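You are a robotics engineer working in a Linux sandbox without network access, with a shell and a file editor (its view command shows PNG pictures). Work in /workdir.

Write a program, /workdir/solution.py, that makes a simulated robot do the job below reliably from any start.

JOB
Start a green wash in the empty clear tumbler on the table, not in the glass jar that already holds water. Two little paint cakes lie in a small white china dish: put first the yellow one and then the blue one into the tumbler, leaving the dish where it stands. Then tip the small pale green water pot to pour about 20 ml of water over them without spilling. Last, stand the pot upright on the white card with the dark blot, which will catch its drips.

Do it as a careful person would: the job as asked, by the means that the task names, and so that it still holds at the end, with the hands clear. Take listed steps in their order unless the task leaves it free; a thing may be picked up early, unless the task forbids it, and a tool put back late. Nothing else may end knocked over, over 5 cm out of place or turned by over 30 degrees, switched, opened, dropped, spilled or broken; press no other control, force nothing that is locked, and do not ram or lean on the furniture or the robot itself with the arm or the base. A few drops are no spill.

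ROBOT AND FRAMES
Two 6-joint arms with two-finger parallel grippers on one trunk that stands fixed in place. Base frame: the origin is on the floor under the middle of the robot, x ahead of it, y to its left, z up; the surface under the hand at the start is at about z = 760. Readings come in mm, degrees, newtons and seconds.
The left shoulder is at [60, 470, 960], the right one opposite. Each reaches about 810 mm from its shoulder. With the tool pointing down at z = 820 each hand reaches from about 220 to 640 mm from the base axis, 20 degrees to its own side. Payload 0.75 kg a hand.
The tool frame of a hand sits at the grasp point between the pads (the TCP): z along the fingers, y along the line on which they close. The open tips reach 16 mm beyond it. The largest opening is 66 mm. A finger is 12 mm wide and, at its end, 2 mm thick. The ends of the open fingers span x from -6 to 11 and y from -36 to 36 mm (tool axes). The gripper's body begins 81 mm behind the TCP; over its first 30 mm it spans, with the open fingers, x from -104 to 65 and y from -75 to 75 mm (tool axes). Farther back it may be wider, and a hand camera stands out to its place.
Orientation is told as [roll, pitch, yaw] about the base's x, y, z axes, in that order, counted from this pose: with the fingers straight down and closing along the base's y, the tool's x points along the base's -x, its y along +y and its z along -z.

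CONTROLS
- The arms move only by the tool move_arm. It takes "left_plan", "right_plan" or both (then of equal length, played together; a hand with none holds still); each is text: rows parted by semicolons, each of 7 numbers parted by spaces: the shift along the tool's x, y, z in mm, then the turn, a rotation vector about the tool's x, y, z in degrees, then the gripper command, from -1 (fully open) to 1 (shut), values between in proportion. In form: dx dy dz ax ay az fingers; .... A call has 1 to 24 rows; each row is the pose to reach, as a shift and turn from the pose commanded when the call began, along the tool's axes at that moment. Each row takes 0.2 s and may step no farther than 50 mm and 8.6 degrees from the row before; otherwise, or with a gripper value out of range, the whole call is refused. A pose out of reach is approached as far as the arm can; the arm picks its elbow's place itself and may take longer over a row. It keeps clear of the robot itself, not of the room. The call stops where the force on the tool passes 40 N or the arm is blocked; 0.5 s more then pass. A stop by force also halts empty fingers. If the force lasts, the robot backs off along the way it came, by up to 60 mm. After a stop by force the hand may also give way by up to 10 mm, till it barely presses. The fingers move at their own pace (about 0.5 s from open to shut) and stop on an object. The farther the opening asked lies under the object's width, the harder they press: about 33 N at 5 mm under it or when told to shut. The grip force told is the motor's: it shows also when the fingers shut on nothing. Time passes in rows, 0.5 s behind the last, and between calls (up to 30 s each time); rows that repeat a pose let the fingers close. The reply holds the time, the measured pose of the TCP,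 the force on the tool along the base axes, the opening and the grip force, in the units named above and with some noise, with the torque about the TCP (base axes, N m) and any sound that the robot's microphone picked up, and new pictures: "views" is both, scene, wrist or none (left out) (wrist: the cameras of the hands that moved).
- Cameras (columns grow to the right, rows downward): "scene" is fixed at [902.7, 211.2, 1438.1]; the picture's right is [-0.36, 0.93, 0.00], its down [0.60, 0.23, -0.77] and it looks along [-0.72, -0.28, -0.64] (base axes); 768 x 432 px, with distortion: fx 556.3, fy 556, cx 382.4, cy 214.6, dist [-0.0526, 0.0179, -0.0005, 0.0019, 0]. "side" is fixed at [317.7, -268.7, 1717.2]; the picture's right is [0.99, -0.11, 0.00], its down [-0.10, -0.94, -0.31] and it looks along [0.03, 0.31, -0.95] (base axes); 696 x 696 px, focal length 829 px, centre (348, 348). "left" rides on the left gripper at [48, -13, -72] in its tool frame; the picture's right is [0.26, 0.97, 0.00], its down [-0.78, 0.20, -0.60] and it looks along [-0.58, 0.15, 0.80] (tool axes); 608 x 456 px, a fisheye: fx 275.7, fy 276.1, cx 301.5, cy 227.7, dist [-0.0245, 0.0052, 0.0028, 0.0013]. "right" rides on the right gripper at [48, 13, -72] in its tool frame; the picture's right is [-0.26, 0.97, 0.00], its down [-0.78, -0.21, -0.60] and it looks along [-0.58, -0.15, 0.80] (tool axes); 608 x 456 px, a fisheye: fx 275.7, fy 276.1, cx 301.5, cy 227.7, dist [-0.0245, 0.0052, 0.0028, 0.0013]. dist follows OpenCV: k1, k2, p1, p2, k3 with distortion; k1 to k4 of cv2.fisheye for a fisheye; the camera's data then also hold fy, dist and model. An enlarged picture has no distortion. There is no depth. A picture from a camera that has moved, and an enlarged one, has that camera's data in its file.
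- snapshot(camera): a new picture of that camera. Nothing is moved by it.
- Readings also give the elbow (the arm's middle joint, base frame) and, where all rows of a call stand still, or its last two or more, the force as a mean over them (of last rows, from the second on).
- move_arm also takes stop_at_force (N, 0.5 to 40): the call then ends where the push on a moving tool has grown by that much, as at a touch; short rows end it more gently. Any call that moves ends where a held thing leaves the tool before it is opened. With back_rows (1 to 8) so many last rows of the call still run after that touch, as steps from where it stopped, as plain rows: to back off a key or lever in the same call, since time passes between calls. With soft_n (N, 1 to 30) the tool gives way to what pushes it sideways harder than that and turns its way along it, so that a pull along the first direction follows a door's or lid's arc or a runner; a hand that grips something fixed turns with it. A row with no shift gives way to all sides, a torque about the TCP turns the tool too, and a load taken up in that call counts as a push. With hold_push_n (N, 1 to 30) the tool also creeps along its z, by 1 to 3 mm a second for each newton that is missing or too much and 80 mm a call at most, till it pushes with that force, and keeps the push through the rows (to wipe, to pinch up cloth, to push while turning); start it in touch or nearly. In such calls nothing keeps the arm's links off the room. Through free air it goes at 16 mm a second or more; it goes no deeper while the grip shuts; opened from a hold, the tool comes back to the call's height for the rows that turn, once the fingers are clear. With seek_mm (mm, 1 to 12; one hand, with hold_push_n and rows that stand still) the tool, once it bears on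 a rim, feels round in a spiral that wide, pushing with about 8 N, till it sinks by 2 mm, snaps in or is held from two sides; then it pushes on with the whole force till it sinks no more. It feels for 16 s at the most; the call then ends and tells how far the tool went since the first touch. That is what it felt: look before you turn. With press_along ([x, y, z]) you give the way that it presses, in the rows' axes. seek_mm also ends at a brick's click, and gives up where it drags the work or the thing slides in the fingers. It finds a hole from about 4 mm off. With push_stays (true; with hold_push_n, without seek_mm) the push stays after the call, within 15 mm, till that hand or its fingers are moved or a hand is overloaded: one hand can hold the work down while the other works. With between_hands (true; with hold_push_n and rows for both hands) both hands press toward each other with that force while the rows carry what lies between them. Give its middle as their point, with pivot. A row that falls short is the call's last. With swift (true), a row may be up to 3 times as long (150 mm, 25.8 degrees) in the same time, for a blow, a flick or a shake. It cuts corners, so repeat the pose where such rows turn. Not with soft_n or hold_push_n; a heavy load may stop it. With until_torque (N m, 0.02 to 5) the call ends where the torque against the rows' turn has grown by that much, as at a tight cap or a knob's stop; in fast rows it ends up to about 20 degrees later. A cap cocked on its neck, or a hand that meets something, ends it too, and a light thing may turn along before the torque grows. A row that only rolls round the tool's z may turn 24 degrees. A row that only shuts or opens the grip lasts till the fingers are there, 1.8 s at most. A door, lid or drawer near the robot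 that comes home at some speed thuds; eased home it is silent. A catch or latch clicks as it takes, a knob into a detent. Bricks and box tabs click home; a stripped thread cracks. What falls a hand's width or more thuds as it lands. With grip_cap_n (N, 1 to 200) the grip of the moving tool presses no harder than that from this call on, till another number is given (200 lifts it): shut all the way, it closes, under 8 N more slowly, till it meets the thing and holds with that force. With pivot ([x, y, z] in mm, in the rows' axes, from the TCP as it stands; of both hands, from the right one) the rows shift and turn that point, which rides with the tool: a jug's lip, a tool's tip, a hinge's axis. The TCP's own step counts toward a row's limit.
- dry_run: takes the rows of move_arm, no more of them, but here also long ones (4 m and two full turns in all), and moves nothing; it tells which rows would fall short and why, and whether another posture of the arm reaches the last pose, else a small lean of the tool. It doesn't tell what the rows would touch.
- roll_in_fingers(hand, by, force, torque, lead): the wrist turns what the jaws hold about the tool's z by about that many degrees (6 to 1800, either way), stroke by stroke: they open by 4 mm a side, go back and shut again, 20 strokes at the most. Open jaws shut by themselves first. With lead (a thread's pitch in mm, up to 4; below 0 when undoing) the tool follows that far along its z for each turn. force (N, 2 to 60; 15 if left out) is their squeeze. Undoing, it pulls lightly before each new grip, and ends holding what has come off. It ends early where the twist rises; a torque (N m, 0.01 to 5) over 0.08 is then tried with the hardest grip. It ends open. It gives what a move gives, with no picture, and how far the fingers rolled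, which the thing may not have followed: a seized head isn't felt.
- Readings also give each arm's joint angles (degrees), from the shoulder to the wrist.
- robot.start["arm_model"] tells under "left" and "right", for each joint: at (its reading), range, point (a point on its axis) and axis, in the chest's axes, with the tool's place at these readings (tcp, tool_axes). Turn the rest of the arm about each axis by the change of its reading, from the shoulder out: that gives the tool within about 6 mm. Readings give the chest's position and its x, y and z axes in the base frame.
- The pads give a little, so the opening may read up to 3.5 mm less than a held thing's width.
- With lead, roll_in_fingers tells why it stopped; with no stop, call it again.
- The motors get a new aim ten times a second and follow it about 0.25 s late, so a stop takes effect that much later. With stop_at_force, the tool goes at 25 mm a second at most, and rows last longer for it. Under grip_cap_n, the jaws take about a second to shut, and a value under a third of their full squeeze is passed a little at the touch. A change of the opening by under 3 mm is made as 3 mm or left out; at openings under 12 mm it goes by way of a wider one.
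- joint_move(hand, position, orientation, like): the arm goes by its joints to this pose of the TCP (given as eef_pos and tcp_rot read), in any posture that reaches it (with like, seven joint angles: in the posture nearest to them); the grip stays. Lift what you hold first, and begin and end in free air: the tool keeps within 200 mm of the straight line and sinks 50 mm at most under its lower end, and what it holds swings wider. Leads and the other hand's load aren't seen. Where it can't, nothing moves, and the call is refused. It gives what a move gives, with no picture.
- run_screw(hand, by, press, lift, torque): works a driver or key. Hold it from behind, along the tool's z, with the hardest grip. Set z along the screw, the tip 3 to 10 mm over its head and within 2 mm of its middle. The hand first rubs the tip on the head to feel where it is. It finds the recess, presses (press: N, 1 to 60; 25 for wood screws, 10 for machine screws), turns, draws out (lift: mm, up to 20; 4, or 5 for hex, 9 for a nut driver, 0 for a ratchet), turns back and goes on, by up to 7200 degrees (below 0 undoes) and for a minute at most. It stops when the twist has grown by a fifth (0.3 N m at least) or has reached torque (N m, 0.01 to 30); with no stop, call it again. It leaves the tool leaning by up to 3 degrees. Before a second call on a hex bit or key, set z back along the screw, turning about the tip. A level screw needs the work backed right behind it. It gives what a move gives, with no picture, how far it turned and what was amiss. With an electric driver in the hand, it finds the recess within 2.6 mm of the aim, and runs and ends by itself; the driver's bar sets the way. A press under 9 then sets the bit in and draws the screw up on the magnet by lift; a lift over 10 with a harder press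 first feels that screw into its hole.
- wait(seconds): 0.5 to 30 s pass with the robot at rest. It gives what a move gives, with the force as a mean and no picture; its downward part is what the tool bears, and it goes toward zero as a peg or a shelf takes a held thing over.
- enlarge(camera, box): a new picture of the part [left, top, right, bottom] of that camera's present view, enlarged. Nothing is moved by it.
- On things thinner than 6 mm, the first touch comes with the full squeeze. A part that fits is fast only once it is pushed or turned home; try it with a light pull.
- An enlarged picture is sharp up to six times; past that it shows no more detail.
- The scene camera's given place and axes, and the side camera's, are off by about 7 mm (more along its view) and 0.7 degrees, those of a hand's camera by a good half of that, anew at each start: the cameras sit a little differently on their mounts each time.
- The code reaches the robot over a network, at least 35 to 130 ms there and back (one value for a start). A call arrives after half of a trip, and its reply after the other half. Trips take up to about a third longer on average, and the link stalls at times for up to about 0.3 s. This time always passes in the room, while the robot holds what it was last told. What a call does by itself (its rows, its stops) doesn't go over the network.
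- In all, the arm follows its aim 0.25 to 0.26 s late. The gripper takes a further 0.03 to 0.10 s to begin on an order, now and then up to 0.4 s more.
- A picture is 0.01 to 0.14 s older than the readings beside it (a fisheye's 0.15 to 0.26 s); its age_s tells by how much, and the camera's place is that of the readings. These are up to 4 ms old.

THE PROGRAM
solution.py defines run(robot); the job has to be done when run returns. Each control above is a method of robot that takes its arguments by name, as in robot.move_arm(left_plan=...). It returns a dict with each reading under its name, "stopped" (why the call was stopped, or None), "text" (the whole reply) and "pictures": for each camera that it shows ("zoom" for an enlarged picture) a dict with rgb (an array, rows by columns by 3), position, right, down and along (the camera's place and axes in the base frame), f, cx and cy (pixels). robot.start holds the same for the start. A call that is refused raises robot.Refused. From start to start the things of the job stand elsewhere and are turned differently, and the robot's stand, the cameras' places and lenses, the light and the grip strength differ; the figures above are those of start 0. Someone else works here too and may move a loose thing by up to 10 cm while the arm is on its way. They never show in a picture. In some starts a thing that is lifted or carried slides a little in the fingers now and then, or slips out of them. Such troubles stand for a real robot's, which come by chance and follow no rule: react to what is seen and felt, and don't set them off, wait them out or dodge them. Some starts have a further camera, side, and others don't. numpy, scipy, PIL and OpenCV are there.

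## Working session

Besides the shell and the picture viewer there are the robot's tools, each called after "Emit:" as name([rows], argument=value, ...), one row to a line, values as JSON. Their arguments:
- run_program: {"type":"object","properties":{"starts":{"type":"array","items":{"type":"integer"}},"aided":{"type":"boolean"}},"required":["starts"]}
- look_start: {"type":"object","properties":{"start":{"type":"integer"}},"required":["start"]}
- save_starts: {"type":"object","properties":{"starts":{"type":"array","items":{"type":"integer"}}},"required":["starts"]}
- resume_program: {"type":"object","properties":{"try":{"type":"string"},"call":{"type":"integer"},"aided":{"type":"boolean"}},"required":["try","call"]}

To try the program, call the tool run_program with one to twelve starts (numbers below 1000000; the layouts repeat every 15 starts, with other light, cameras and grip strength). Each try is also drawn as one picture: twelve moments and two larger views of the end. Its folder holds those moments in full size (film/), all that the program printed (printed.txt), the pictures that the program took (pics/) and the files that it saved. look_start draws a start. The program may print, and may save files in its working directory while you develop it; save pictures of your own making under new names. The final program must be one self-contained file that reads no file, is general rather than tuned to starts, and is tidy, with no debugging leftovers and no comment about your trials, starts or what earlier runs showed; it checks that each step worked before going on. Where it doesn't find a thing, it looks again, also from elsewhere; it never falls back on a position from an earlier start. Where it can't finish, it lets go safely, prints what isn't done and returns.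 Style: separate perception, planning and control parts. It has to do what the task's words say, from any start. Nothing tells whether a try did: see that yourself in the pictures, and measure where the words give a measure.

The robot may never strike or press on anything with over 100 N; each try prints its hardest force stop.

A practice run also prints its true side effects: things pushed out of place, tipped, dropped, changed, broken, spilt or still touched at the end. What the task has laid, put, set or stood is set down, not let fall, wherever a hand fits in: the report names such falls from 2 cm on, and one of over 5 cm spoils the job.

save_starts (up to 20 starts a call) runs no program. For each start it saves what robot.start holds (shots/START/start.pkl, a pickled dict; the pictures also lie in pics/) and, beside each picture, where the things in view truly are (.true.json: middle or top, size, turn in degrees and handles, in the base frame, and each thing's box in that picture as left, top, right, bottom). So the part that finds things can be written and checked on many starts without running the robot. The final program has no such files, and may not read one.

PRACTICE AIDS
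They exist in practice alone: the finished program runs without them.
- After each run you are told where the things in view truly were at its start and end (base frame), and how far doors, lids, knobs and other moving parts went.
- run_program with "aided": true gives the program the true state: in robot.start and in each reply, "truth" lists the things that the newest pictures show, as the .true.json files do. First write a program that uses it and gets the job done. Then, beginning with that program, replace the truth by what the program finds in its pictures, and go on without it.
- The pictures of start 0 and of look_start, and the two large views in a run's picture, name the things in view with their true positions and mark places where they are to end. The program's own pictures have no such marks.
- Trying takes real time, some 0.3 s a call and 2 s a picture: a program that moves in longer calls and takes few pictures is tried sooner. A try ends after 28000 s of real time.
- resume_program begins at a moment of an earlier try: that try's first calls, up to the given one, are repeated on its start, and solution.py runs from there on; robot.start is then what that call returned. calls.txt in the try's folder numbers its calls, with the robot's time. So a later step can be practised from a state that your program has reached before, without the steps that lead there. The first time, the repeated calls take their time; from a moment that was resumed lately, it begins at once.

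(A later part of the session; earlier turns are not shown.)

```bash
cd /workdir && cat src/m_bench.py src/n_cakes.py
```

```text
# ======================================================================================
# The job: looking, and what all steps share
# ======================================================================================

ATTEMPTS = 8
LOOKOUTS = np.array([[330.0, 285.0, 1045.0], [400.0, 155.0, 945.0]])
FURTHER_LOOKOUTS = np.array([[300.0, 30.0, 980.0], [470.0, 60.0, 1000.0], [470.0, 300.0, 1020.0]])


class Bench:
    """The two arms, of which one works at a time, and what they know of the table."""

    def __init__(self, robot):
        self.robot = robot
        self.arms = [Arm(robot, side) for side in ("left", "right")]
        self.room = None
        self.in_hand = None
        self.last_known = {}

    @property
    def places(self):
        return self.room.places

    def use(self, arm):
        if arm is not self.arm:
            self.arm.park()
        self.arm = arm
        return arm

    def use_nearest(self, *points):
        return self.use(min(self.arms, key=lambda arm: max(arm.linkage.distance(point) for point in points)))

    def attempt(self, step):
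        """Runs a step, and again from what is then seen for as long as it runs into trouble."""
        unseen, searched = [], False
        for left in reversed(range(ATTEMPTS)):
            try:
                if left < ATTEMPTS - 1:
                    self.recover()
                if len(unseen) == 2 and not searched:
                    searched = True
                    self.search(set(unseen))
                return step()
            except Trouble as trouble:
                if isinstance(trouble, Unseen):
                    unseen.append(trouble.name)
                if not left or len(unseen) > 4:
                    raise
                print(f"Trying again: {trouble}.")

    def recover(self):
        """Opens the working hand and brings it back to the travel height, unless it holds something."""
        arm = self.arm
        arm.relax(rows=2)
        if self.in_hand and not arm.holding:
            self.let_go(arm.read("finger_gap"))
        if not self.in_hand:
            arm.rise(back=20)
            arm.open()

    def take(self, name, held, load):
        self.in_hand, self.arm.held, self.arm.load = name, held, load
        self.places.pop(name, None)

    def let_go(self, gap):
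        """Opens the fingers, and notes where the thing has left them."""
        xy = (self.arm.pose @ self.arm.held)[:2, 3]
        (self.places if self.in_hand in FINDERS else self.last_known)[self.in_hand] = xy
        self.in_hand = None
        self.arm.open(gap)

    def check_held(self):
        if not self.arm.holding:
            raise Trouble(f"the {self.in_hand} has slipped from the fingers")

    def set_down(self, views):
        """Sets what the hand holds on the nearest free place that the views show."""
        arm = self.arm
        *way, rest = plan_set_down(arm.model, arm.pose, arm.held, arm.load,
                                   bare_spots(views, arm.pose[:2, 3]), self.places)
        arm.glide(way[0], pace=40)
        self.check_held()
        arm.glide(way[1], pace=70)
        self.check()
        self.check_held()
        arm.lower(rest)
        self.let_go(min(arm.read("finger_gap") + 22, FULL_GAP))
        arm.rise()
        arm.open()

    def withdraw(self):
        """Ends with both hands empty and clear of the things."""
        self.recover()
        if self.in_hand:
            self.set_down(self.look(everywhere=True))
        self.arm.park()

    def survey(self):
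        """Maps the table from all cameras and finds the dish, the tumbler, the pot and the card."""
        by_hand = []
        for arm in self.arms:
            self.arm, views = arm, [arm.view]
            for tips in LOOKOUTS:
                arm.travel(overhead(arm.model, tips * arm.outward))
                views.insert(0, arm.look())
            arm.park()
            arm.calibrate(views)
            by_hand.append(views)
        self.room = Room(self.robot, by_hand)
        for arm, views in zip(self.arms, by_hand):
            arm.table = self.room.table
            arm.believe(views[0])
        missing = self.room.find(self.room.first_views, FINDERS)
        if missing:
            self.search(missing)

    def look_around(self):
        """Views of the whole table, from places of their own."""
        if self.in_hand:
            self.set_down(self.look(everywhere=True))
        views = []
        for arm in self.arms:
            self.use(arm)
            for tips in FURTHER_LOOKOUTS:
                arm.travel(overhead(arm.model, tips * arm.outward))
                views.append(arm.look())
        self.arm.park()
        return views + self.room.fixed_views()

    def search(self, names):
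        missing = self.room.find(self.look_around(), names)
        if missing:
            raise Trouble(f"the {' and the '.join(missing)} could not be found")

    def look(self, everywhere=False):
        """Looks with the working hand, or with the fixed cameras too, and notes what has been moved."""
        views = [self.arm.look()] + (self.room.fixed_views() if everywhere else [])
        self.room.refresh(views)
        return views

    def check(self, everywhere=False):
        """Looks, and calls for a new plan if a thing has been moved, from or to near the hand."""
        before = dict(self.places)
        views = self.look(everywhere)
        for name, xy in self.places.items():
            if np.any(xy != before[name]) and np.linalg.norm([xy, before[name]] - self.arm.pose[:2, 3], axis=1).min() < 220:
                raise Trouble(f"the {name} has been moved")
        return views

    def hover(self, xy, back):
        """Goes to the travel height, with the fingertips so far short of a place."""
        model = self.arm.model
        self.arm.travel(overhead(model, on_table(xy, TRAVEL_Z - TABLE_Z) - back * heading(model.radial(xy))))

    def measure(self, name, fit):
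        """Fits a thing in the hand's last view, from its known place or else from where that view shows it.

        The fit takes a place and gives the thing's measured place and what else it has found, or None.
        """
        found = fit(self.places[name])
        if found is None:
            xy, _ = self.room.sight(name, [self.arm.view])
            found = None if xy is None else fit(xy)
        if found is None:
            raise Unseen(name)
        self.places[name] = found[0]
        return found[1:]

    def measure_tumbler(self):
        def fit(near):
            xy, _, support = fit_rim(self.arm.view, dark_line, near, TUMBLER_RADIUS, TUMBLER_HEIGHT)
            return (xy,) if support > 0.45 else None

        self.measure("tumbler", fit)


# ======================================================================================
# The job: the cakes
# ======================================================================================

CAKE_GRIP = 15.0


class Cakes:
    """Puts the cakes into the tumbler."""

    def __init__(self, bench):
        self.bench = bench
        self.decoys = []

    def put_in(self, colour):
        """Takes a cake from wherever it lies and lets it into the tumbler. One that lies on it is set aside first."""
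        bench, name = self.bench, f"{colour} cake"
        if bench.in_hand is None:
            spot = self.seek(colour)
            if spot is not None and np.linalg.norm(spot - bench.places["tumbler"]) < TUMBLER_OUTSIDE[-1, 0]:
                if self.in_tumbler(colour):
                    return
            views = self.pick(colour, spot)
        else:
            views = bench.look(everywhere=True)
        if bench.in_hand != name:
            bench.set_down(views)
            self.pick(colour, self.seek(colour))
        if bench.in_hand != name:
            raise Trouble(f"the {name} is still covered")
        self.release()
        if not self.in_tumbler(colour):
            raise Trouble(f"the {name} is not seen in the tumbler")

    def seek(self, colour):
        """The likeliest place of a cake that has been in the fingers; None for one that lies in the dish."""
        bench = self.bench
        near = bench.last_known.get(f"{colour} cake")
        if near is None:
            return None
        for back in (45, 130, -40, None):
            if back is None:
                views = bench.look_around()
            else:
                bench.hover(near, back)
                views = bench.look(everywhere=True)
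            for spot in cake_spots(views, colour, near):
                if all(np.linalg.norm(spot - decoy) > 20 for decoy in self.decoys):
                    return spot if np.linalg.norm(spot - bench.places["dish"]) > DISH_RADIUS else None
        self.decoys = []
        raise Trouble(f"the {colour} cake is not found")

    def measure_dish(self):
        """Measures the dish in the hand's last view and returns an enlarged view of it."""
        bench = self.bench

        def fit(near):
            zoom = bench.arm.enlarge(on_table(near, 12), 52)
            xy, radius, support = fit_rim(zoom, white_edge, near, DISH_RADIUS, DISH_HEIGHT)
            return (xy, zoom, radius, support) if support > 0.45 else None

        zoom, radius, support = bench.measure("dish", fit)
        if not bench.room.scaled and support > 0.7:
            bench.room.rescale(zoom, radius)
            bench.look()
            return self.measure_dish()
        return zoom

    def close_view(self, spot):
        """An enlarged view of the dish, or of a spot on the table, from the hand's last view."""
        if not self.bench.arm.located:
            raise Trouble("the hand's place is not sure")
        return self.measure_dish() if spot is None else self.bench.arm.enlarge(on_table(spot, 5), 45)

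    def measure(self, zooms, colour, spot):
        """The poses of a cake and of the other one, if that lies by it."""
        near = on_table(self.bench.places["dish"], 12) if spot is None else on_table(spot, 5)
        cake = fit_cake(zooms, colour, near)
        if cake is None or cake[2, 3] < TABLE_Z + 1:
            self.bench.last_known.setdefault(f"{colour} cake", near[:2])
            if spot is not None:
                self.decoys.append(spot)
            raise Trouble(f"the {colour} cake is not made out")
        return cake, fit_cake(zooms, OTHER_COLOUR[colour], near)

    def pick(self, colour, spot):
        """Takes hold of a cake, or of the other if that lies on it. Returns views of the table round it."""
        bench = self.bench
        arm = bench.use_nearest(bench.places["dish"] if spot is None else spot, bench.places["tumbler"])
        zooms = []
        for back, look in ((55, bench.look), (-15, bench.check)):
            bench.hover(bench.places["dish"] if spot is None else spot, back)
            views = look(everywhere=bool(zooms))
            zooms.append(self.close_view(spot))
        cake, other = self.measure(zooms, colour, spot)
        if other is not None and lies_on(other, cake):
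            colour, cake, other = OTHER_COLOUR[colour], other, cake
        grip, width = plan_cake_grip(arm.model, cake, other, bench.places)
        arm.gap = width + 24
        arm.travel(arm.model.joints(raised(grip, arm.points), margin=-4))
        bench.check()
        arm.glide(grip @ pose(-UP * HOVER))
        bench.check()
        cake, other = self.measure(zooms + [self.close_view(spot)], colour, spot)
        self.grip(colour, cake, other, grip[:3, :3], width)
        return views

    def grip(self, colour, cake, other, axes, width):
        bench, arm = self.bench, self.bench.arm
        tips, risks = grip_risks(cake, other, bench.places, axes, width)
        grip = tool_at(tips[risks.argmin()], axes)
        arm.gap = width + 2 * SIDE_PLAY
        arm.glide(grip @ pose(-UP * 9), pace=50)
        arm.settle(grip @ pose(-UP * 9), 1.2)
        arm.glide(grip, pace=30)
        arm.settle(grip, 1.0, tries=1)
        if not width - 4.5 < arm.shut(CAKE_GRIP) < width + 2:
            arm.open(width + 2 * SIDE_PLAY)
            raise Trouble(f"the fingers missed the {colour} cake")
        bench.take(f"{colour} cake", *cake_in_hand(arm.pose, cake))
        arm.glide(shifted(arm.pose, UP * 15), pace=25)
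        bench.check_held()

    def release(self):
        """Reaches into the tumbler as deep as the fingers go and opens them there."""
        bench, arm = self.bench, self.bench.arm
        width = np.ptp(arm.load[:, 1])
        lowest = np.vstack([finger_points(width, [0, 20]), arm.load])
        arm.rise()
        bench.check_held()
        for height in (TRAVEL_Z, TABLE_Z + TUMBLER_HEIGHT + 9):
            planned = bench.places["tumbler"]
            inside = plan_release(arm.model, arm.joints, arm.load, width, bench.places)
            hover = backed_out(inside, lowest, height)
            if height == TRAVEL_Z:
                arm.travel(arm.model.joints(hover, margin=-4))
            else:
                arm.glide(hover, pace=60)
            bench.check_held()
            bench.check(everywhere=height == TRAVEL_Z)
            bench.measure_tumbler()
        shift = np.r_[bench.places["tumbler"] - planned, 0]
        inside = shifted(inside, shift)
        arm.glide(inside @ pose(-UP * 14), pace=50)
        arm.settle(inside @ pose(-UP * 14), 2.0, tries=2)
        arm.glide(inside, pace=30)
        bench.let_go(width + 2 * RELEASE_PLAY)
        arm.glide(shifted(hover, shift), pace=60)
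        arm.rise()
        arm.open()

    def in_tumbler(self, colour):
        bench = self.bench
        for back in (0, 60):
            bench.hover(bench.places["tumbler"], back)
            bench.look()
            bench.measure_tumbler()
            floor = on_table(bench.places["tumbler"], TUMBLER_INSIDE[0, 1] + 6)
            if paint_within(bench.arm.enlarge(floor, 50), colour, floor, TUMBLER_INSIDE[0, 0] - 4) > 60:
                return True
        return False
```

```bash
cd /workdir && cat src/o_pot.py src/p_run.py src/f_pot.py
```

```text
# ======================================================================================
# The job: the pot
# ======================================================================================

DOSE, DOSE_SLACK = 20.0, 1.8
HELD_BACK = 3.7
POT_GRIP = 200.0


class Pot:
    """Pours from the pot and stands it on the card. Water is counted in millilitres."""

    def __init__(self, bench):
        self.bench = bench
        self.water, self.poured = None, 0.0
        self.held_back = HELD_BACK

    def tilt_for(self, amount):
        """The tilt that pours so much more. Surface tension holds some water back above the lip."""
        return tilt_that_leaves(self.water - amount - self.held_back)

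    def count(self, amount):
        self.water, self.poured = self.water - amount, self.poured + amount

    def measure_standing(self):
        """Measures the standing pot in the hand's last view. Returns its pose and an enlarged view of it."""
        def fit(near):
            zoom = self.bench.arm.enlarge(on_table(near, 35), 45)
            pot, support = fit_pot(zoom, pose(on_table(near)), standing=True)
            return (pot[:2, 3], pot, zoom) if support > 0.4 else None

        return self.bench.measure("pot", fit)

    def measure_held(self):
        """Measures how the pot sits in the fingers. Returns its pose and an enlarged view of it."""
        bench, arm = self.bench, self.bench.arm
        bench.check_held()
        tool = arm.view.pose @ inverse(arm.mount)
        zoom = arm.enlarge(apply(tool @ arm.held, UP * 50), 32)
        pot, support = fit_pot(zoom, tool @ arm.held)
        if support < 0.3:
            raise Trouble("the pot is not made out in the fingers")
        self.hold(inverse(tool) @ pot)
        return pot, zoom

    def hold(self, held):
        self.bench.take("pot", held, apply(held, POT_POINTS))

    def gauge(self):
        """Reads how much water the standing pot holds."""
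        bench = self.bench
        bench.use_nearest(bench.places["pot"])
        for back in (50, 75, 30):
            bench.hover(bench.places["pot"], back)
            bench.look(everywhere=back == 50)
            pot, zoom = self.measure_standing()
            level = water_level(zoom, pot)
            if level is not None:
                self.water = water_below(level)
                return
        raise Trouble("the water in the pot is not seen")

    def pick(self, tilt=None):
        """Takes the standing pot, with the arm and the grip that suit a pour to this tilt and the card."""
        bench = self.bench
        plans = [(plan, arm) for arm in bench.arms if (plan := plan_pot_grip(arm.model, bench.places, tilt))]
        if not plans:
            raise Trouble("no arm can reach the pot and all that it is needed for")
        (_, held, azimuth), arm = min(plans, key=lambda pair: pair[0][0])
        bench.use(arm)

        def grip(above):
            return standing_tool(held, on_table(bench.places["pot"], above), azimuth)

        arm.travel(arm.model.joints(grip(TRAVEL_Z - TABLE_Z), margin=-4))
        for above in (45, 0):
            bench.check(everywhere=above > 0)
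            self.measure_standing()
            arm.glide(grip(above), pace=70)
        arm.settle(grip(0), 1.5)
        if abs(arm.shut(POT_GRIP) - POT_WIDTH + 1.5) > 3.5:
            arm.open()
            raise Trouble("the fingers missed the pot")
        self.hold(held)
        arm.glide(at_height(arm.pose, arm.points, CARRY_Z), pace=60)

    def carry(self, options, goal):
        """Carries the pot, upright, to the best of the options and returns it, or hands it back to the table."""
        bench, arm = self.bench, self.bench.arm
        views = bench.look(everywhere=True)
        self.measure_held()
        choice = next_option(arm.model, arm.held, arm.pose, options(), bench.places)
        if choice is None:
            bench.set_down(views)
            raise Trouble(f"the {goal} is out of reach with this grip")
        arm.move(choice[3], 100, 30)
        return choice[1]

    def tip(self, style, end):
        """Tips the held pot, briskly enough for the water to come free of it."""
        arm = self.bench.arm
        start = tilt_of(arm.pose @ arm.held)
        tilts = np.linspace(start, end, int(abs(end - start) / 4) + 2)[1:]
        arm.glide(*pouring_tools(arm.held, self.bench.places["tumbler"], style, tilts), pace=70, turn_pace=28)

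    def aim(self):
        """Measures the tumbler and the held pot anew."""
        self.bench.check()
        self.bench.measure_tumbler()
        self.measure_held()

    def pour_once(self, amount):
        """Pours so much into the tumbler, and reads from the level in the pot how much has run."""
        bench, arm = self.bench, self.bench.arm
        style = self.carry(lambda: pouring_options(arm.model, arm.held, bench.places, self.tilt_for(amount)), "tumbler")
        views = bench.check(everywhere=True)
        self.measure_held()
        if apply(inverse(arm.held), TIP_MIDDLE)[2] > POT_OUTSIDE[2, 1] - 3:
            bench.set_down(views)
            raise Trouble("the pot has slid too far in the fingers")
        self.tip(style, 0)
        self.aim()
        self.tip(style, self.tilt_for(0) - 14)
        try:
            self.aim()
            self.tip(style, self.tilt_for(amount))
            self.count(amount)
            bench.robot.wait(seconds=3)
            arm.look()
            self.measure_held()
        finally:
            if arm.holding:
                self.tip(style, 0)
        arm.look()
        pot, zoom = self.measure_held()
        level = water_level(zoom, pot)
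        if level is not None:
            short = water_below(level, tilt_of(pot)) - self.water
            self.held_back += short
            self.count(-short)

    def pour(self):
        for _ in range(3):
            if self.poured > DOSE - DOSE_SLACK:
                return
            if self.bench.in_hand is None:
                self.gauge()
                self.pick(self.tilt_for(DOSE - self.poured))
            self.pour_once(DOSE - self.poured)
        if self.poured <= DOSE - DOSE_SLACK:
            raise Trouble(f"only {self.poured:.0f} ml have run")

    def measure_card(self, views):
        xy, angle, support = fit_card(views, self.bench.places["card"])
        if support < 0.5:
            raise Unseen("card")
        self.bench.places["card"] = xy
        return angle

    def stand(self):
        """Stands the held pot in the middle of the card."""
        bench, arm = self.bench, self.bench.arm

        def middle():
            return on_table(bench.places["card"], CARD_THICKNESS)

        azimuth = self.carry(lambda: standing_options(arm.model, arm.held, middle(), bench.places), "card")
        for height in (15, 0):
            self.measure_card(bench.check(everywhere=True))
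            self.measure_held()
            rest = standing_tool(arm.held, middle(), azimuth)
            if height:
                arm.glide(shifted(rest, UP * height), pace=70)
        arm.lower(rest)
        bench.let_go(FULL_GAP)
        arm.rise()

    def put_on_card(self):
        bench = self.bench
        if bench.in_hand is None and self.on_card():
            return
        if bench.in_hand is None:
            self.pick()
        self.stand()
        if not self.on_card():
            raise Trouble("the pot does not stand well on the card")

    def on_card(self):
        bench = self.bench
        bench.hover(bench.places["pot"], 50)
        views = bench.look(everywhere=True)
        self.measure_standing()
        angle = self.measure_card(views)
        offset = (bench.places["pot"] - bench.places["card"]) @ about_z(angle)[:2, :2]
        return np.all(np.abs(offset) < CARD_SIZE / 2 - 25)


# ======================================================================================
# The job: all of it
# ======================================================================================

def run(robot):
    bench = Bench(robot)
    cakes, pot = Cakes(bench), Pot(bench)
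    steps = {"find the things": bench.survey,
             "put the yellow cake into the tumbler": lambda: cakes.put_in("yellow"),
             "put the blue cake into the tumbler": lambda: cakes.put_in("blue"),
             "pour the water": pot.pour,
             "stand the pot on the card": pot.put_on_card,
             "take the hands away": bench.withdraw}
    for number, step in enumerate(steps.values()):
        try:
            bench.attempt(step)
        except (Trouble, robot.Refused) as trouble:
            print(f"Not done: {'; '.join(list(steps)[number:])} ({trouble}).")
            try:
                bench.attempt(bench.withdraw)
            except (Trouble, robot.Refused) as trouble:
                print(f"The hand could not be taken away ({trouble}).")
            return
    print(f"Done: both cakes and about {pot.poured:.0f} ml of water are in the tumbler, and the pot is on the card.")
# ======================================================================================
# Perception: the pot and its water
# ======================================================================================

POT_OUTSIDE = np.array([[16.0, 0.0], [23.8, 8.6], [24.0, 29.6], [18.0, 45.1], [21.0, 54.2]])
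POT_INSIDE = np.array([[15.0, 2.5], [21.5, 9.6], [21.5, 29.0], [15.5, 44.9], [19.25, 54.9]])
POT_NECK, POT_MOUTH = POT_INSIDE[-2:]


def radius_at(profile, z):
    return np.interp(z, profile[:, 1], profile[:, 0])


POT_POINTS = np.vstack([circle(radius_at(POT_OUTSIDE, z), z, count=24) for z in (0, 4, 8.6, 19, 29.6, 37, 45, 55)])


def seen_through(eye, points, ring, margin=0.0):
    """Which points of an upright round thing are seen within one of its rings (radius, height)."""
    crossing = eye + (points - eye) * ((ring[1] - eye[2]) / (points[:, 2] - eye[2] + 1e-9))[:, None]
    return np.hypot(crossing[:, 0], crossing[:, 1]) < ring[0] - margin


def pot_edges(view, pot):
    """Points of the pot (in its frame) that a view shows as edges, with normals toward the pot's paler side."""
    eye = apply(inverse(pot), view.eye)
    heights = np.arange(POT_OUTSIDE[0, 1], POT_OUTSIDE[-1, 1])
    body = np.c_[radius_at(POT_OUTSIDE, heights), heights]
    points, normals = [], []
    for ring in POT_OUTSIDE[[1, 2, 4]]:
        around = circle(*ring, count=90)
        beyond = circle(ring[0] + 0.4, ring[1], count=90)
        free = ~np.any([seen_through(eye, beyond, other) for other in body], axis=0)
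        points.append(around[free])
        normals.append(-normals_of(view.project(apply(pot, around)))[free])
    for ring, other in ((POT_MOUTH, POT_NECK), (POT_NECK, POT_MOUTH)):
        around = circle(*ring, count=90)
        free = seen_through(eye, around, other, 0.5) & (around[:, :2] @ unit(eye[:2]) > -0.3 * ring[0])
        points.append(around[free])
        normals.append(normals_of(view.project(apply(pot, around)))[free])
    return np.vstack(points), np.vstack(normals)


def fit_pot(view, guess, standing=False):
    """The pot's pose near a guess, and the share of its visible edges that the view bears out."""
    colours = view.colours(1.0)
    pale = 2 * colours[..., 1] - 1.5 * colours[..., 0]
    pixel = view.mm_per_pixel(apply(guess, UP * 45))
    free = np.array([1, 1, 0, 0, 0, 0] if standing else [1, 1, 1, 1, 1, 0])
    middle = pose(UP * 40)

    def placed(x):
        return guess @ middle @ pose((x * free)[:3], turn((x * free)[3:])) @ inverse(middle)

    x = np.zeros(6)
    for reach in (6, 4, 2, 1, 1):
        points, normals = pot_edges(view, placed(x))
        pixels = view.project(apply(placed(x), points))
        found, rise = find_steps(pale, pixels, normals, max(2, reach / pixel))
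        shown = view.shows(pixels)
        use = shown & (rise > 4)
        if use.sum() < 30:
            return guess, 0.0
        fit = least_squares(
            lambda x: np.r_[pixel * np.sum((view.project(apply(placed(x), points)) - found) * normals, 1)[use], x / 50],
            x, loss="cauchy", f_scale=reach / 6)
        x = fit.x
    return placed(x), np.sum(np.abs(fit.fun[:-6]) < max(0.35, pixel)) / shown.sum()


def water_level(view, pot):
    """Height of the water in a nearly upright pot, from its edge on the far wall, or None."""
    colours = view.colours(1.2) + 4
    bluish = np.log(colours[..., 2] / colours[..., 1])
    eye, up = apply(inverse(pot), view.eye), pot[2, :3]
    levels, steps = np.arange(4, 43, 0.25), []
    for level in levels:
        edge = circle(radius_at(POT_INSIDE, level), level, count=120)
        edge[:, 2] -= edge[:, :2] @ up[:2] / up[2]
        pixels = view.project(apply(pot, edge))
        shown = seen_through(eye, edge, POT_MOUTH, 1) & seen_through(eye, edge, POT_NECK, 0.8) & view.shows(pixels)
        aside = normals_of(pixels) * max(1.0, 0.25 / view.mm_per_pixel(pot[:3, 3]))
        step = sample(bluish, np.array([pixels - aside, pixels + aside]))[:, shown]
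        steps.append(np.mean(np.clip(step[0] - step[1], -0.2, 0.2)) if shown.sum() > 10 else 0.0)
    best = 1 + int(np.argmax(steps[1:-1]))
    view.info = (round(steps[best], 3), round(np.max(np.array(steps)[np.abs(levels - levels[best]) > 2]), 3))
    return levels[best] + 0.25 * peak_offset(steps[best - 1:best + 2]) if steps[best] > 0.03 else None


def water_below(level, tilt=0.0):
    """Millilitres in the pot under a level surface that cuts its axis at the given height."""
    z = np.arange(POT_INSIDE[0, 1], POT_MOUTH[1], 0.1) + 0.05
    radius = radius_at(POT_INSIDE, z)
    dry = np.arccos(np.clip((level - z) / (radius * np.tan(np.radians(tilt)) + 1e-9), -1, 1))
    return np.sum(radius ** 2 * (np.pi - dry + np.sin(dry) * np.cos(dry))) * 0.1 / 1000


def tilt_that_leaves(millilitres):
    """The tilt at which the water runs out over the neck and the lip till so much is left."""
    tilts = np.arange(88, 20, -1.0)
    left = [max(water_below(z - r * np.tan(np.radians(tilt)), tilt) for r, z in (POT_NECK, POT_MOUTH))
            for tilt in tilts]
    return np.interp(millilitres, left, tilts)
```

```bash
cd /workdir && cat src/j_plan.py src/i_clear.py
```

```text
# ======================================================================================
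# Planning: taking a cake and letting it into the tumbler
# ======================================================================================

SIDE_PLAY = 4.0
RELEASE_PLAY = 2.5
WALL_MARGIN = 2.5
HOVER = 22.0


def grip_risks(cake, other, places, axes, width):
    """Places for the fingertips round a cake, for given tool axes, and the risk of a miss at each."""
    down = unit(axes[:, 1] * axes[2, 1] - UP)
    along = np.cross(axes[:, 1], down)
    half_length, half_height = (np.abs(way @ cake[:3, :3]) @ CAKE_HALF for way in (along, down))
    offset, aside, bite = (grid.ravel() for grid in np.meshgrid(
        np.arange(-11, 11.1, 1.0), np.arange(-1.5, 1.6, 0.75), np.arange(3, 7.1, 0.75)))
    tips = (cake[:3, 3] + offset[:, None] * along + aside[:, None] * axes[:, 1]
            + (bite - half_height)[:, None] * down)
    shape = np.vstack([finger_corners(gap, np.arange(0, 25, 4)).reshape(-1, 3) for gap in (width, width + 2 * SIDE_PLAY)])
    points = tips[:, None] + (np.vstack([shape, shape * [1, -1, 1]]) - TIP_MIDDLE) @ axes.T
    margins = [clearance(points, places).min(1) + 2.0, bite - 2.5, half_length - np.abs(offset),
               SIDE_PLAY - np.abs(aside)]
    if other is not None:
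        margins.append(cake_distance(other, points).min(1))
    return tips, np.exp(-np.array(margins)).sum(0) + 0.002 * np.abs(offset)


def plan_cake_grip(model, cake, other, places):
    """The tool pose in which to shut the fingers on a cake, and the cake's width between them."""
    options = []
    for axis in np.flatnonzero(np.abs(cake[2, :3]) < 0.65):
        width = 2 * CAKE_HALF[axis]
        for sign, roll, slant in itertools.product((1, -1), (0.0, 0.5), range(-30, 31, 6)):
            closing = unit(sign * cake[:3, axis] * [1, 1, 1 - roll])
            forward = turn(closing * slant) @ unit(closing * closing[2] - UP)
            axes = np.c_[np.cross(closing, forward), closing, forward]
            grip = tool_at(cake[:3, 3], axes)
            path = model.trace(straight(grip, grip @ pose(-UP * HOVER), shifted(grip, UP * 110), step=30), margin=3)
            if path is not None:
                tips, risks = grip_risks(cake, other, places, axes, width)
                cost = risks.min() + 0.2 * discomfort(path) + 0.002 * abs(slant) + 0.1 * roll + 0.15 * (width > 20)
                options.append((cost, tool_at(tips[risks.argmin()], axes), width))
    for cost, grip, width in sorted(options, key=lambda option: option[0]):
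        hand = hand_points(width + 2 * SIDE_PLAY)
        way = [grip, grip @ pose(-UP * HOVER)]
        if cost < 6 and least_clearance(way, hand[hand[:, 2] < -15], places) > 6:
            return grip, width
    raise Trouble("the fingers find no room to take the cake")


def lies_on(upper, lower):
    """Whether one cake rests on the other."""
    surface = apply(upper, box_points(-CAKE_HALF, CAKE_HALF, 2))
    return upper[2, 3] > lower[2, 3] + 3 and cake_distance(lower, surface).min() < 3


def cake_in_hand(tool, cake):
    """A gripped cake on the tool, squared up by the pads: its pose, with z as it was upward, and its corners."""
    held = inverse(tool) @ cake
    across = held[:3, np.abs(held[1, :3]).argmax()]
    held = pose(held[:3, 3] * [1, 0, 1], swing_to(across, [0, np.sign(across[1]), 0]) @ held[:3, :3])
    upward = np.abs(cake[2, :3]).argmax()
    return pose(held[:3, 3], swing_to(UP, held[:3, upward] * np.sign(cake[2, upward]))), apply(held, CAKE_CORNERS)


def deepest_entry(xy, axes, points):
    """The pose with these axes that brings the points, which ride on the tool, deepest into the tumbler."""
    rim = TUMBLER_INSIDE[-1, 1]
    offsets = (np.indices((25, 25)).reshape(2, -1).T - 12) * 1.25
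    entries = np.c_[offsets, np.full(len(offsets), rim)]
    shape = (points - TIP_MIDDLE) @ axes.T
    depth = np.full(len(entries), -20.0)
    for step in 48 * 0.5 ** np.arange(8):
        at = (entries + (depth + step)[:, None] * axes[:, 2])[:, None] + shape
        wall = radius_at(TUMBLER_INSIDE, at[..., 2]) - np.hypot(at[..., 0], at[..., 1])
        depth += step * (np.maximum(at[..., 2] - rim, wall).min(1) > WALL_MARGIN)
    best = depth.argmax()
    return tool_at(on_table(xy) + entries[best] + depth[best] * axes[:, 2], axes)


def backed_out(tool, points, height):
    """The pose drawn back along the fingers till all the points that ride on it are at the height."""
    return tool @ pose(UP * (height - apply(tool, points)[:, 2].min()) / tool[2, 2])


def plan_release(model, like, held, width, places):
    """The lowest pose in the tumbler in which the fingers can still open. Held: the cake's corners on the tool."""
    xy, gap = places["tumbler"], width + 2 * RELEASE_PLAY
    fingers = finger_corners(gap, np.arange(0, 70, 2.5))[:, 2:].reshape(-1, 3)
    points = np.vstack([fingers, fingers * [1, -1, 1], held])
    options = []
    for spin in (0, 90, -90, 150, -150):
        for slant in range(0, 52, 3):
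            axes = slanted(model.radial(xy), slant, spin)
            if model.joints(tool_at(on_table(xy, TUMBLER_HEIGHT) + 20 * axes[:, 2], axes), margin=2) is None:
                continue
            tool = deepest_entry(xy, axes, points)
            path = model.trace(straight(tool, backed_out(tool, points, TRAVEL_Z), step=20), margin=3)
            if path is not None and least_clearance([tool], BODY, places) > 5:
                fall = apply(tool, held)[:, 2].mean() - TABLE_Z - TUMBLER_INSIDE[0, 1]
                options.append((fall + 2 * discomfort(path) + abs(spin) / 60 + abs(path[0, 5] - like[5]) / 200, tool))
                break
    if not options:
        raise Trouble("the tumbler is out of reach")
    return min(options, key=lambda option: option[0])[1]


# ======================================================================================
# Planning: taking, tipping and standing the pot
# ======================================================================================

POT_WIDTH = 2 * POT_OUTSIDE[:, 0].max()
POT_GRIPS = ((41.0, 27.0), (46.0, 31.0), (35.0, 25.0))
LIP_OVERHANG, STANDOFF, RIM_MARGIN = 14.0, 82.0, 10.0


def tilt_of(thing):
    return angle_between(thing[:3, 2], UP)


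def pot_in_hand(slant, height):
    """The pot's pose on a tool that takes its belly aslant, with the hand camera above its mouth."""
    return inverse(pose([-3.0, 0.0, height], slanted(0, slant, 180)))


def laden_points(held):
    return np.vstack([hand_points(POT_WIDTH), apply(held, POT_POINTS)])


def upright_axes(held, azimuth, tilt=0.0, side=1, lean=0.0):
    """Tool axes, facing the azimuth, at which the held pot is tilted by so much.

    The tilt comes mostly from a roll of the wrist to one side; a share of it, the lean, flattens the tool.
    """
    own = angle_between(held[:3, 2], -UP)
    slant = own + lean * tilt
    s, t = np.radians([own, slant])
    roll = np.arccos(np.clip((np.cos(np.radians(tilt)) - np.cos(s) * np.cos(t)) / (np.sin(s) * np.sin(t)), -1, 1))
    return slanted(azimuth, slant, 180 - azimuth_of(held[:3, 2]) + side * np.degrees(roll))


def standing_tool(held, foot, azimuth):
    """The tool pose at which the held pot stands upright with its foot at a point."""
    axes = upright_axes(held, azimuth)
    return pose(foot - axes @ held[:3, 3], axes)


def standing_options(model, held, foot, places):
    """(cost, azimuth, tool pose) for the ways in which a hand can be at a standing pot."""
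    hand, options = hand_points(FULL_GAP), []
    for azimuth in model.radial(foot) + np.arange(-120, 121, 8):
        tool = standing_tool(held, foot, azimuth)
        path = model.trace(straight(tool, raised(tool, hand), step=25), margin=3)
        if path is not None:
            room = least_clearance([tool], hand, without(places, "pot"))
            if room > 7:
                options.append((discomfort(path) + np.exp((7 - room) / 6), azimuth, tool))
    return sorted(options, key=lambda option: option[0])


def lip_of(pot):
    """The lowest point of a tilted pot's lip, and the level way that the water runs off it."""
    low = unit(-pot[2, :3] * [1, 1, 0])
    return apply(pot, POT_OUTSIDE[-1, 0] * low + POT_MOUTH[1] * UP), unit(pot[:3, 2] * [1, 1, 0])


def pouring_tools(held, xy, style, tilts):
    """Tool poses for these tilts, as low as the tumbler's rim allows.

    The upright pot is beside the tumbler. Before any water runs its lip is past the tumbler's
    middle, because the water clings to the lip and curls back under the pot.
    """
    azimuth, side, lean = style
    points, tools = laden_points(held), []
    for tilt in tilts:
        lip, way = lip_of(pose(np.zeros(3), upright_axes(held, azimuth, max(tilt, 1.0), side, lean)) @ held)
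        aim = on_table(xy) + LIP_OVERHANG * way - np.interp(tilt, [0, 34], [STANDOFF, 0]) * heading(azimuth)
        tool = pose(aim - lip, upright_axes(held, azimuth, tilt, side, lean))
        at = apply(tool, points) - on_table(xy)
        beside = np.maximum(np.hypot(at[:, 0], at[:, 1]) - TUMBLER_OUTSIDE[-1, 0] - RIM_MARGIN, 0)
        tools.append(shifted(tool, UP * np.max(TUMBLER_OUTSIDE[-1, 1] + RIM_MARGIN - 0.7 * beside - at[:, 2])))
    return tools


def stream_clearance(tool, held):
    """How far the hand stays from the falling water."""
    lip, way = lip_of(tool @ held)
    at = apply(tool, hand_points(POT_WIDTH)) - lip
    at = at[at[:, 2] < 3] * [1, 1, 0]
    return np.linalg.norm(at - np.clip(at @ way, 0, 10)[:, None] * way, axis=1).min(initial=50.0)


def pouring_options(model, held, places, tilt):
    """(cost, style, tool pose with the pot upright) for the ways in which an arm can tip the pot so far."""
    xy, tilts, options = places["tumbler"], np.linspace(0, tilt + 3, 12), []
    for side, lean in itertools.product((1, -1), (0.0, 0.08, 0.16, 0.24)):
        facing_x = pouring_tools(held, xy, (0.0, side, lean), tilts)
        if tilt_of(facing_x[-1] @ held) < tilt + 2 or min(stream_clearance(tool, held) for tool in facing_x[7:]) < 10:
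            continue
        fall = np.mean([lip_of(tool @ held)[0][2] for tool in facing_x[7:]]) - TABLE_Z - TUMBLER_HEIGHT
        for azimuth in model.radial(xy) + np.arange(-96, 97, 8):
            about_tumbler = pose(on_table(xy), about_z(azimuth)) @ pose(-on_table(xy))
            tools = [about_tumbler @ tool for tool in facing_x]
            path = model.trace(tools, margin=3)
            if path is not None and least_clearance(tools[::2], BODY, without(places, "pot")) > 8:
                options.append((discomfort(path) + fall / 30, (azimuth, side, lean), tools[0]))
    return sorted(options, key=lambda option: option[0])


def plan_carry(model, held, start, goal, places):
    """(cost, postures) that take the pot, nearly upright and as low as may be, to over or under a tool pose."""
    points = laden_points(held)
    for height in (CARRY_Z, TRAVEL_Z):
        ends = [model.joints(at_height(tool, points, height), margin=-2) for tool in (start, goal)]
        if any(q is None for q in ends):
            continue
        tools = [at_height(model.tool(q), points, height) for q in np.linspace(*ends, 11)]
        tilt = max(tilt_of(tool @ held) for tool in tools[1:])
        if tilt < 20 and least_clearance(tools, points, without(places, "pot")) > 11:
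            path = model.trace(straight(start, *tools, step=20), margin=-4)
            if path is not None:
                return tilt / 30 + (height - CARRY_Z) / 100, path
    return None


def next_option(model, held, start, options, places):
    """(cost, choice, tool pose, postures) of the best of the options that the pot can be carried to, or None."""
    best = None
    for cost, choice, goal in options:
        if best is not None and cost > best[0]:
            break
        carry = plan_carry(model, held, start, goal, places)
        if carry is not None and (best is None or cost + carry[0] < best[0]):
            best = (cost + carry[0], choice, goal, carry[1])
    return best


def plan_pot_grip(model, places, tilt):
    """(cost, pot on the tool, azimuth) of the best grip for a pour to this tilt (if any) and for the card, or None."""
    best = None
    for rank, grip in enumerate(POT_GRIPS):
        held = pot_in_hand(*grip)
        stages = [pouring_options(model, held, places, tilt)] if tilt else []
        stages.append(standing_options(model, held, on_table(places["card"], CARD_THICKNESS), places))
        if not all(stages):
            continue
        for cost, azimuth, tool in standing_options(model, held, on_table(places["pot"]), places):
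            cost += 0.3 * rank
            if best is not None and cost + sum(options[0][0] for options in stages) > best[0]:
                break
            for options in stages:
                step = next_option(model, held, tool, options, places)
                if step is None:
                    break
                cost, tool = cost + step[0], step[2]
            else:
                best = (cost, held, azimuth) if best is None or cost < best[0] else best
    return best


# ======================================================================================
# Planning: room to move
# ======================================================================================

PLATFORM_FRONT, PLATFORM_TOP = 190.0, 850.0
CARRY_Z, TRAVEL_Z = TABLE_Z + 38.0, TABLE_Z + 120.0
TUMBLER_INSIDE = np.array([[32.3, 11.0], [37.2, 92.0]])
TUMBLER_OUTSIDE = np.array([[34.5, 0.0], [39.7, 92.0]])
FOOTPRINTS = {"dish": 37.0, "tumbler": 65.0, "pot": 35.0, "card": 78.0}
DISH_OUTLINE = np.array([[20, 0], [34, 15], [37, 24.6], [35.2, 24.6], [32, 16], [18, 4]])


class Solid:
    """Signed distance from an upright round thing, given by its outline of (radius, height) pairs."""

    STEP, BELOW = 0.25, 10.0

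    def __init__(self, outline):
        closed = np.vstack([[0, outline[0, 1]], outline, [0, outline[-1, 1]]])
        mask = cv2.fillPoly(np.zeros((900, 600), np.uint8), [self._cells(closed).astype(np.int32)], 1)
        inside, outside = (cv2.distanceTransform(m, cv2.DIST_L2, cv2.DIST_MASK_PRECISE) for m in (mask, 1 - mask))
        self.field = (outside - inside) * self.STEP

    def _cells(self, pairs):
        return np.clip(np.round((pairs + [0, self.BELOW]) / self.STEP), 0, [599, 899]).astype(int)

    def distance(self, xy, points):
        local = points - on_table(xy)
        cells = self._cells(np.stack([np.hypot(local[..., 0], local[..., 1]), local[..., 2]], -1))
        return self.field[cells[..., 1], cells[..., 0]]


SOLIDS = {"dish": Solid(DISH_OUTLINE), "tumbler": Solid(TUMBLER_OUTSIDE), "pot": Solid(POT_OUTSIDE)}


def without(places, name):
    return {other: xy for other, xy in places.items() if other != name}


def clearance(points, places):
    """Distance of each point from the table, the robot's platform and the things at their places."""
    platform = np.hypot(np.maximum(points[..., 0] - PLATFORM_FRONT, 0), np.maximum(points[..., 2] - PLATFORM_TOP, 0))
    things = [SOLIDS[name].distance(xy, points) for name, xy in places.items() if name in SOLIDS]
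    return np.min([points[..., 2] - TABLE_Z, platform, *things], axis=0)


def least_clearance(tools, points, places):
    return min(clearance(apply(tool, points), places).min() for tool in tools)


def cake_distance(cake, points):
    beyond = np.abs(apply(inverse(cake), points)) - CAKE_HALF
    return np.linalg.norm(np.maximum(beyond, 0), axis=-1) + np.minimum(beyond.max(-1), 0)


def at_height(tool, points, height):
    """The pose lifted or lowered till the lowest of the points that ride on it is at the height."""
    return shifted(tool, UP * (height - apply(tool, points)[:, 2].min()))


def raised(tool, points, height=TRAVEL_Z):
    """The pose lifted to that height, unless it is higher already."""
    return at_height(tool, points, max(height, apply(tool, points)[:, 2].min()))


def overhead(model, tips, spin=0.0):
    """The posture with the fingertips at a point and the tool as steep as the arm's reach allows."""
    for slant in range(0, 51, 5):
        q = model.joints(tool_at(tips, slanted(model.radial(tips), slant, spin)), margin=6)
        if q is not None:
            return q
    raise Trouble("a place to look from is out of reach")


def route(model, start, goal, points):
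    """Postures from start to goal, arched so that the points sink under neither end's nor the travel height."""
    part = np.linspace(0, 1, 21)[:, None]
    for arch in range(0, 30, 2):
        path = start + part * (goal - start) - arch * np.sin(np.pi * part) * np.eye(6)[1]
        lowest = [apply(model.tool(q), points)[:, 2].min() for q in path]
        if min(lowest) > min(lowest[0], lowest[-1], TRAVEL_Z) - 4:
            return path
    raise Trouble("no way was found that stays above the things on the table")


def plan_set_down(model, tool, held, load, spots, places):
    """Tool poses that carry a held thing, as low as may be, to rest level on the first spot with room for it."""
    points = np.vstack([hand_points(np.ptp(load[:, 1]) + 24), load])
    level = swing_to(tool[:3, :3] @ held[:3, 2], UP) @ tool[:3, :3]
    for xy in spots:
        axes = about_z(model.radial(xy) - model.radial(tool[:3, 3])) @ level
        at = load @ axes.T
        size = np.linalg.norm(at[:, :2] - at[:, :2].mean(0), axis=1).max()
        if any(np.linalg.norm(xy - place) < FOOTPRINTS[name] + size + 22 for name, place in places.items()):
            continue
        rest = pose(on_table(xy) - [*at[:, :2].mean(0), at[:, 2].min()], axes)
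        for height in (CARRY_Z, TRAVEL_Z):
            way = [raised(tool, points, height), raised(rest, points, height), rest]
            if (model.trace(straight(*way), margin=3) is not None
                    and least_clearance(straight(*way[:2], shifted(rest, UP * 14)), points, places) > 10):
                return way
    raise Trouble("there is no free place within reach")
```

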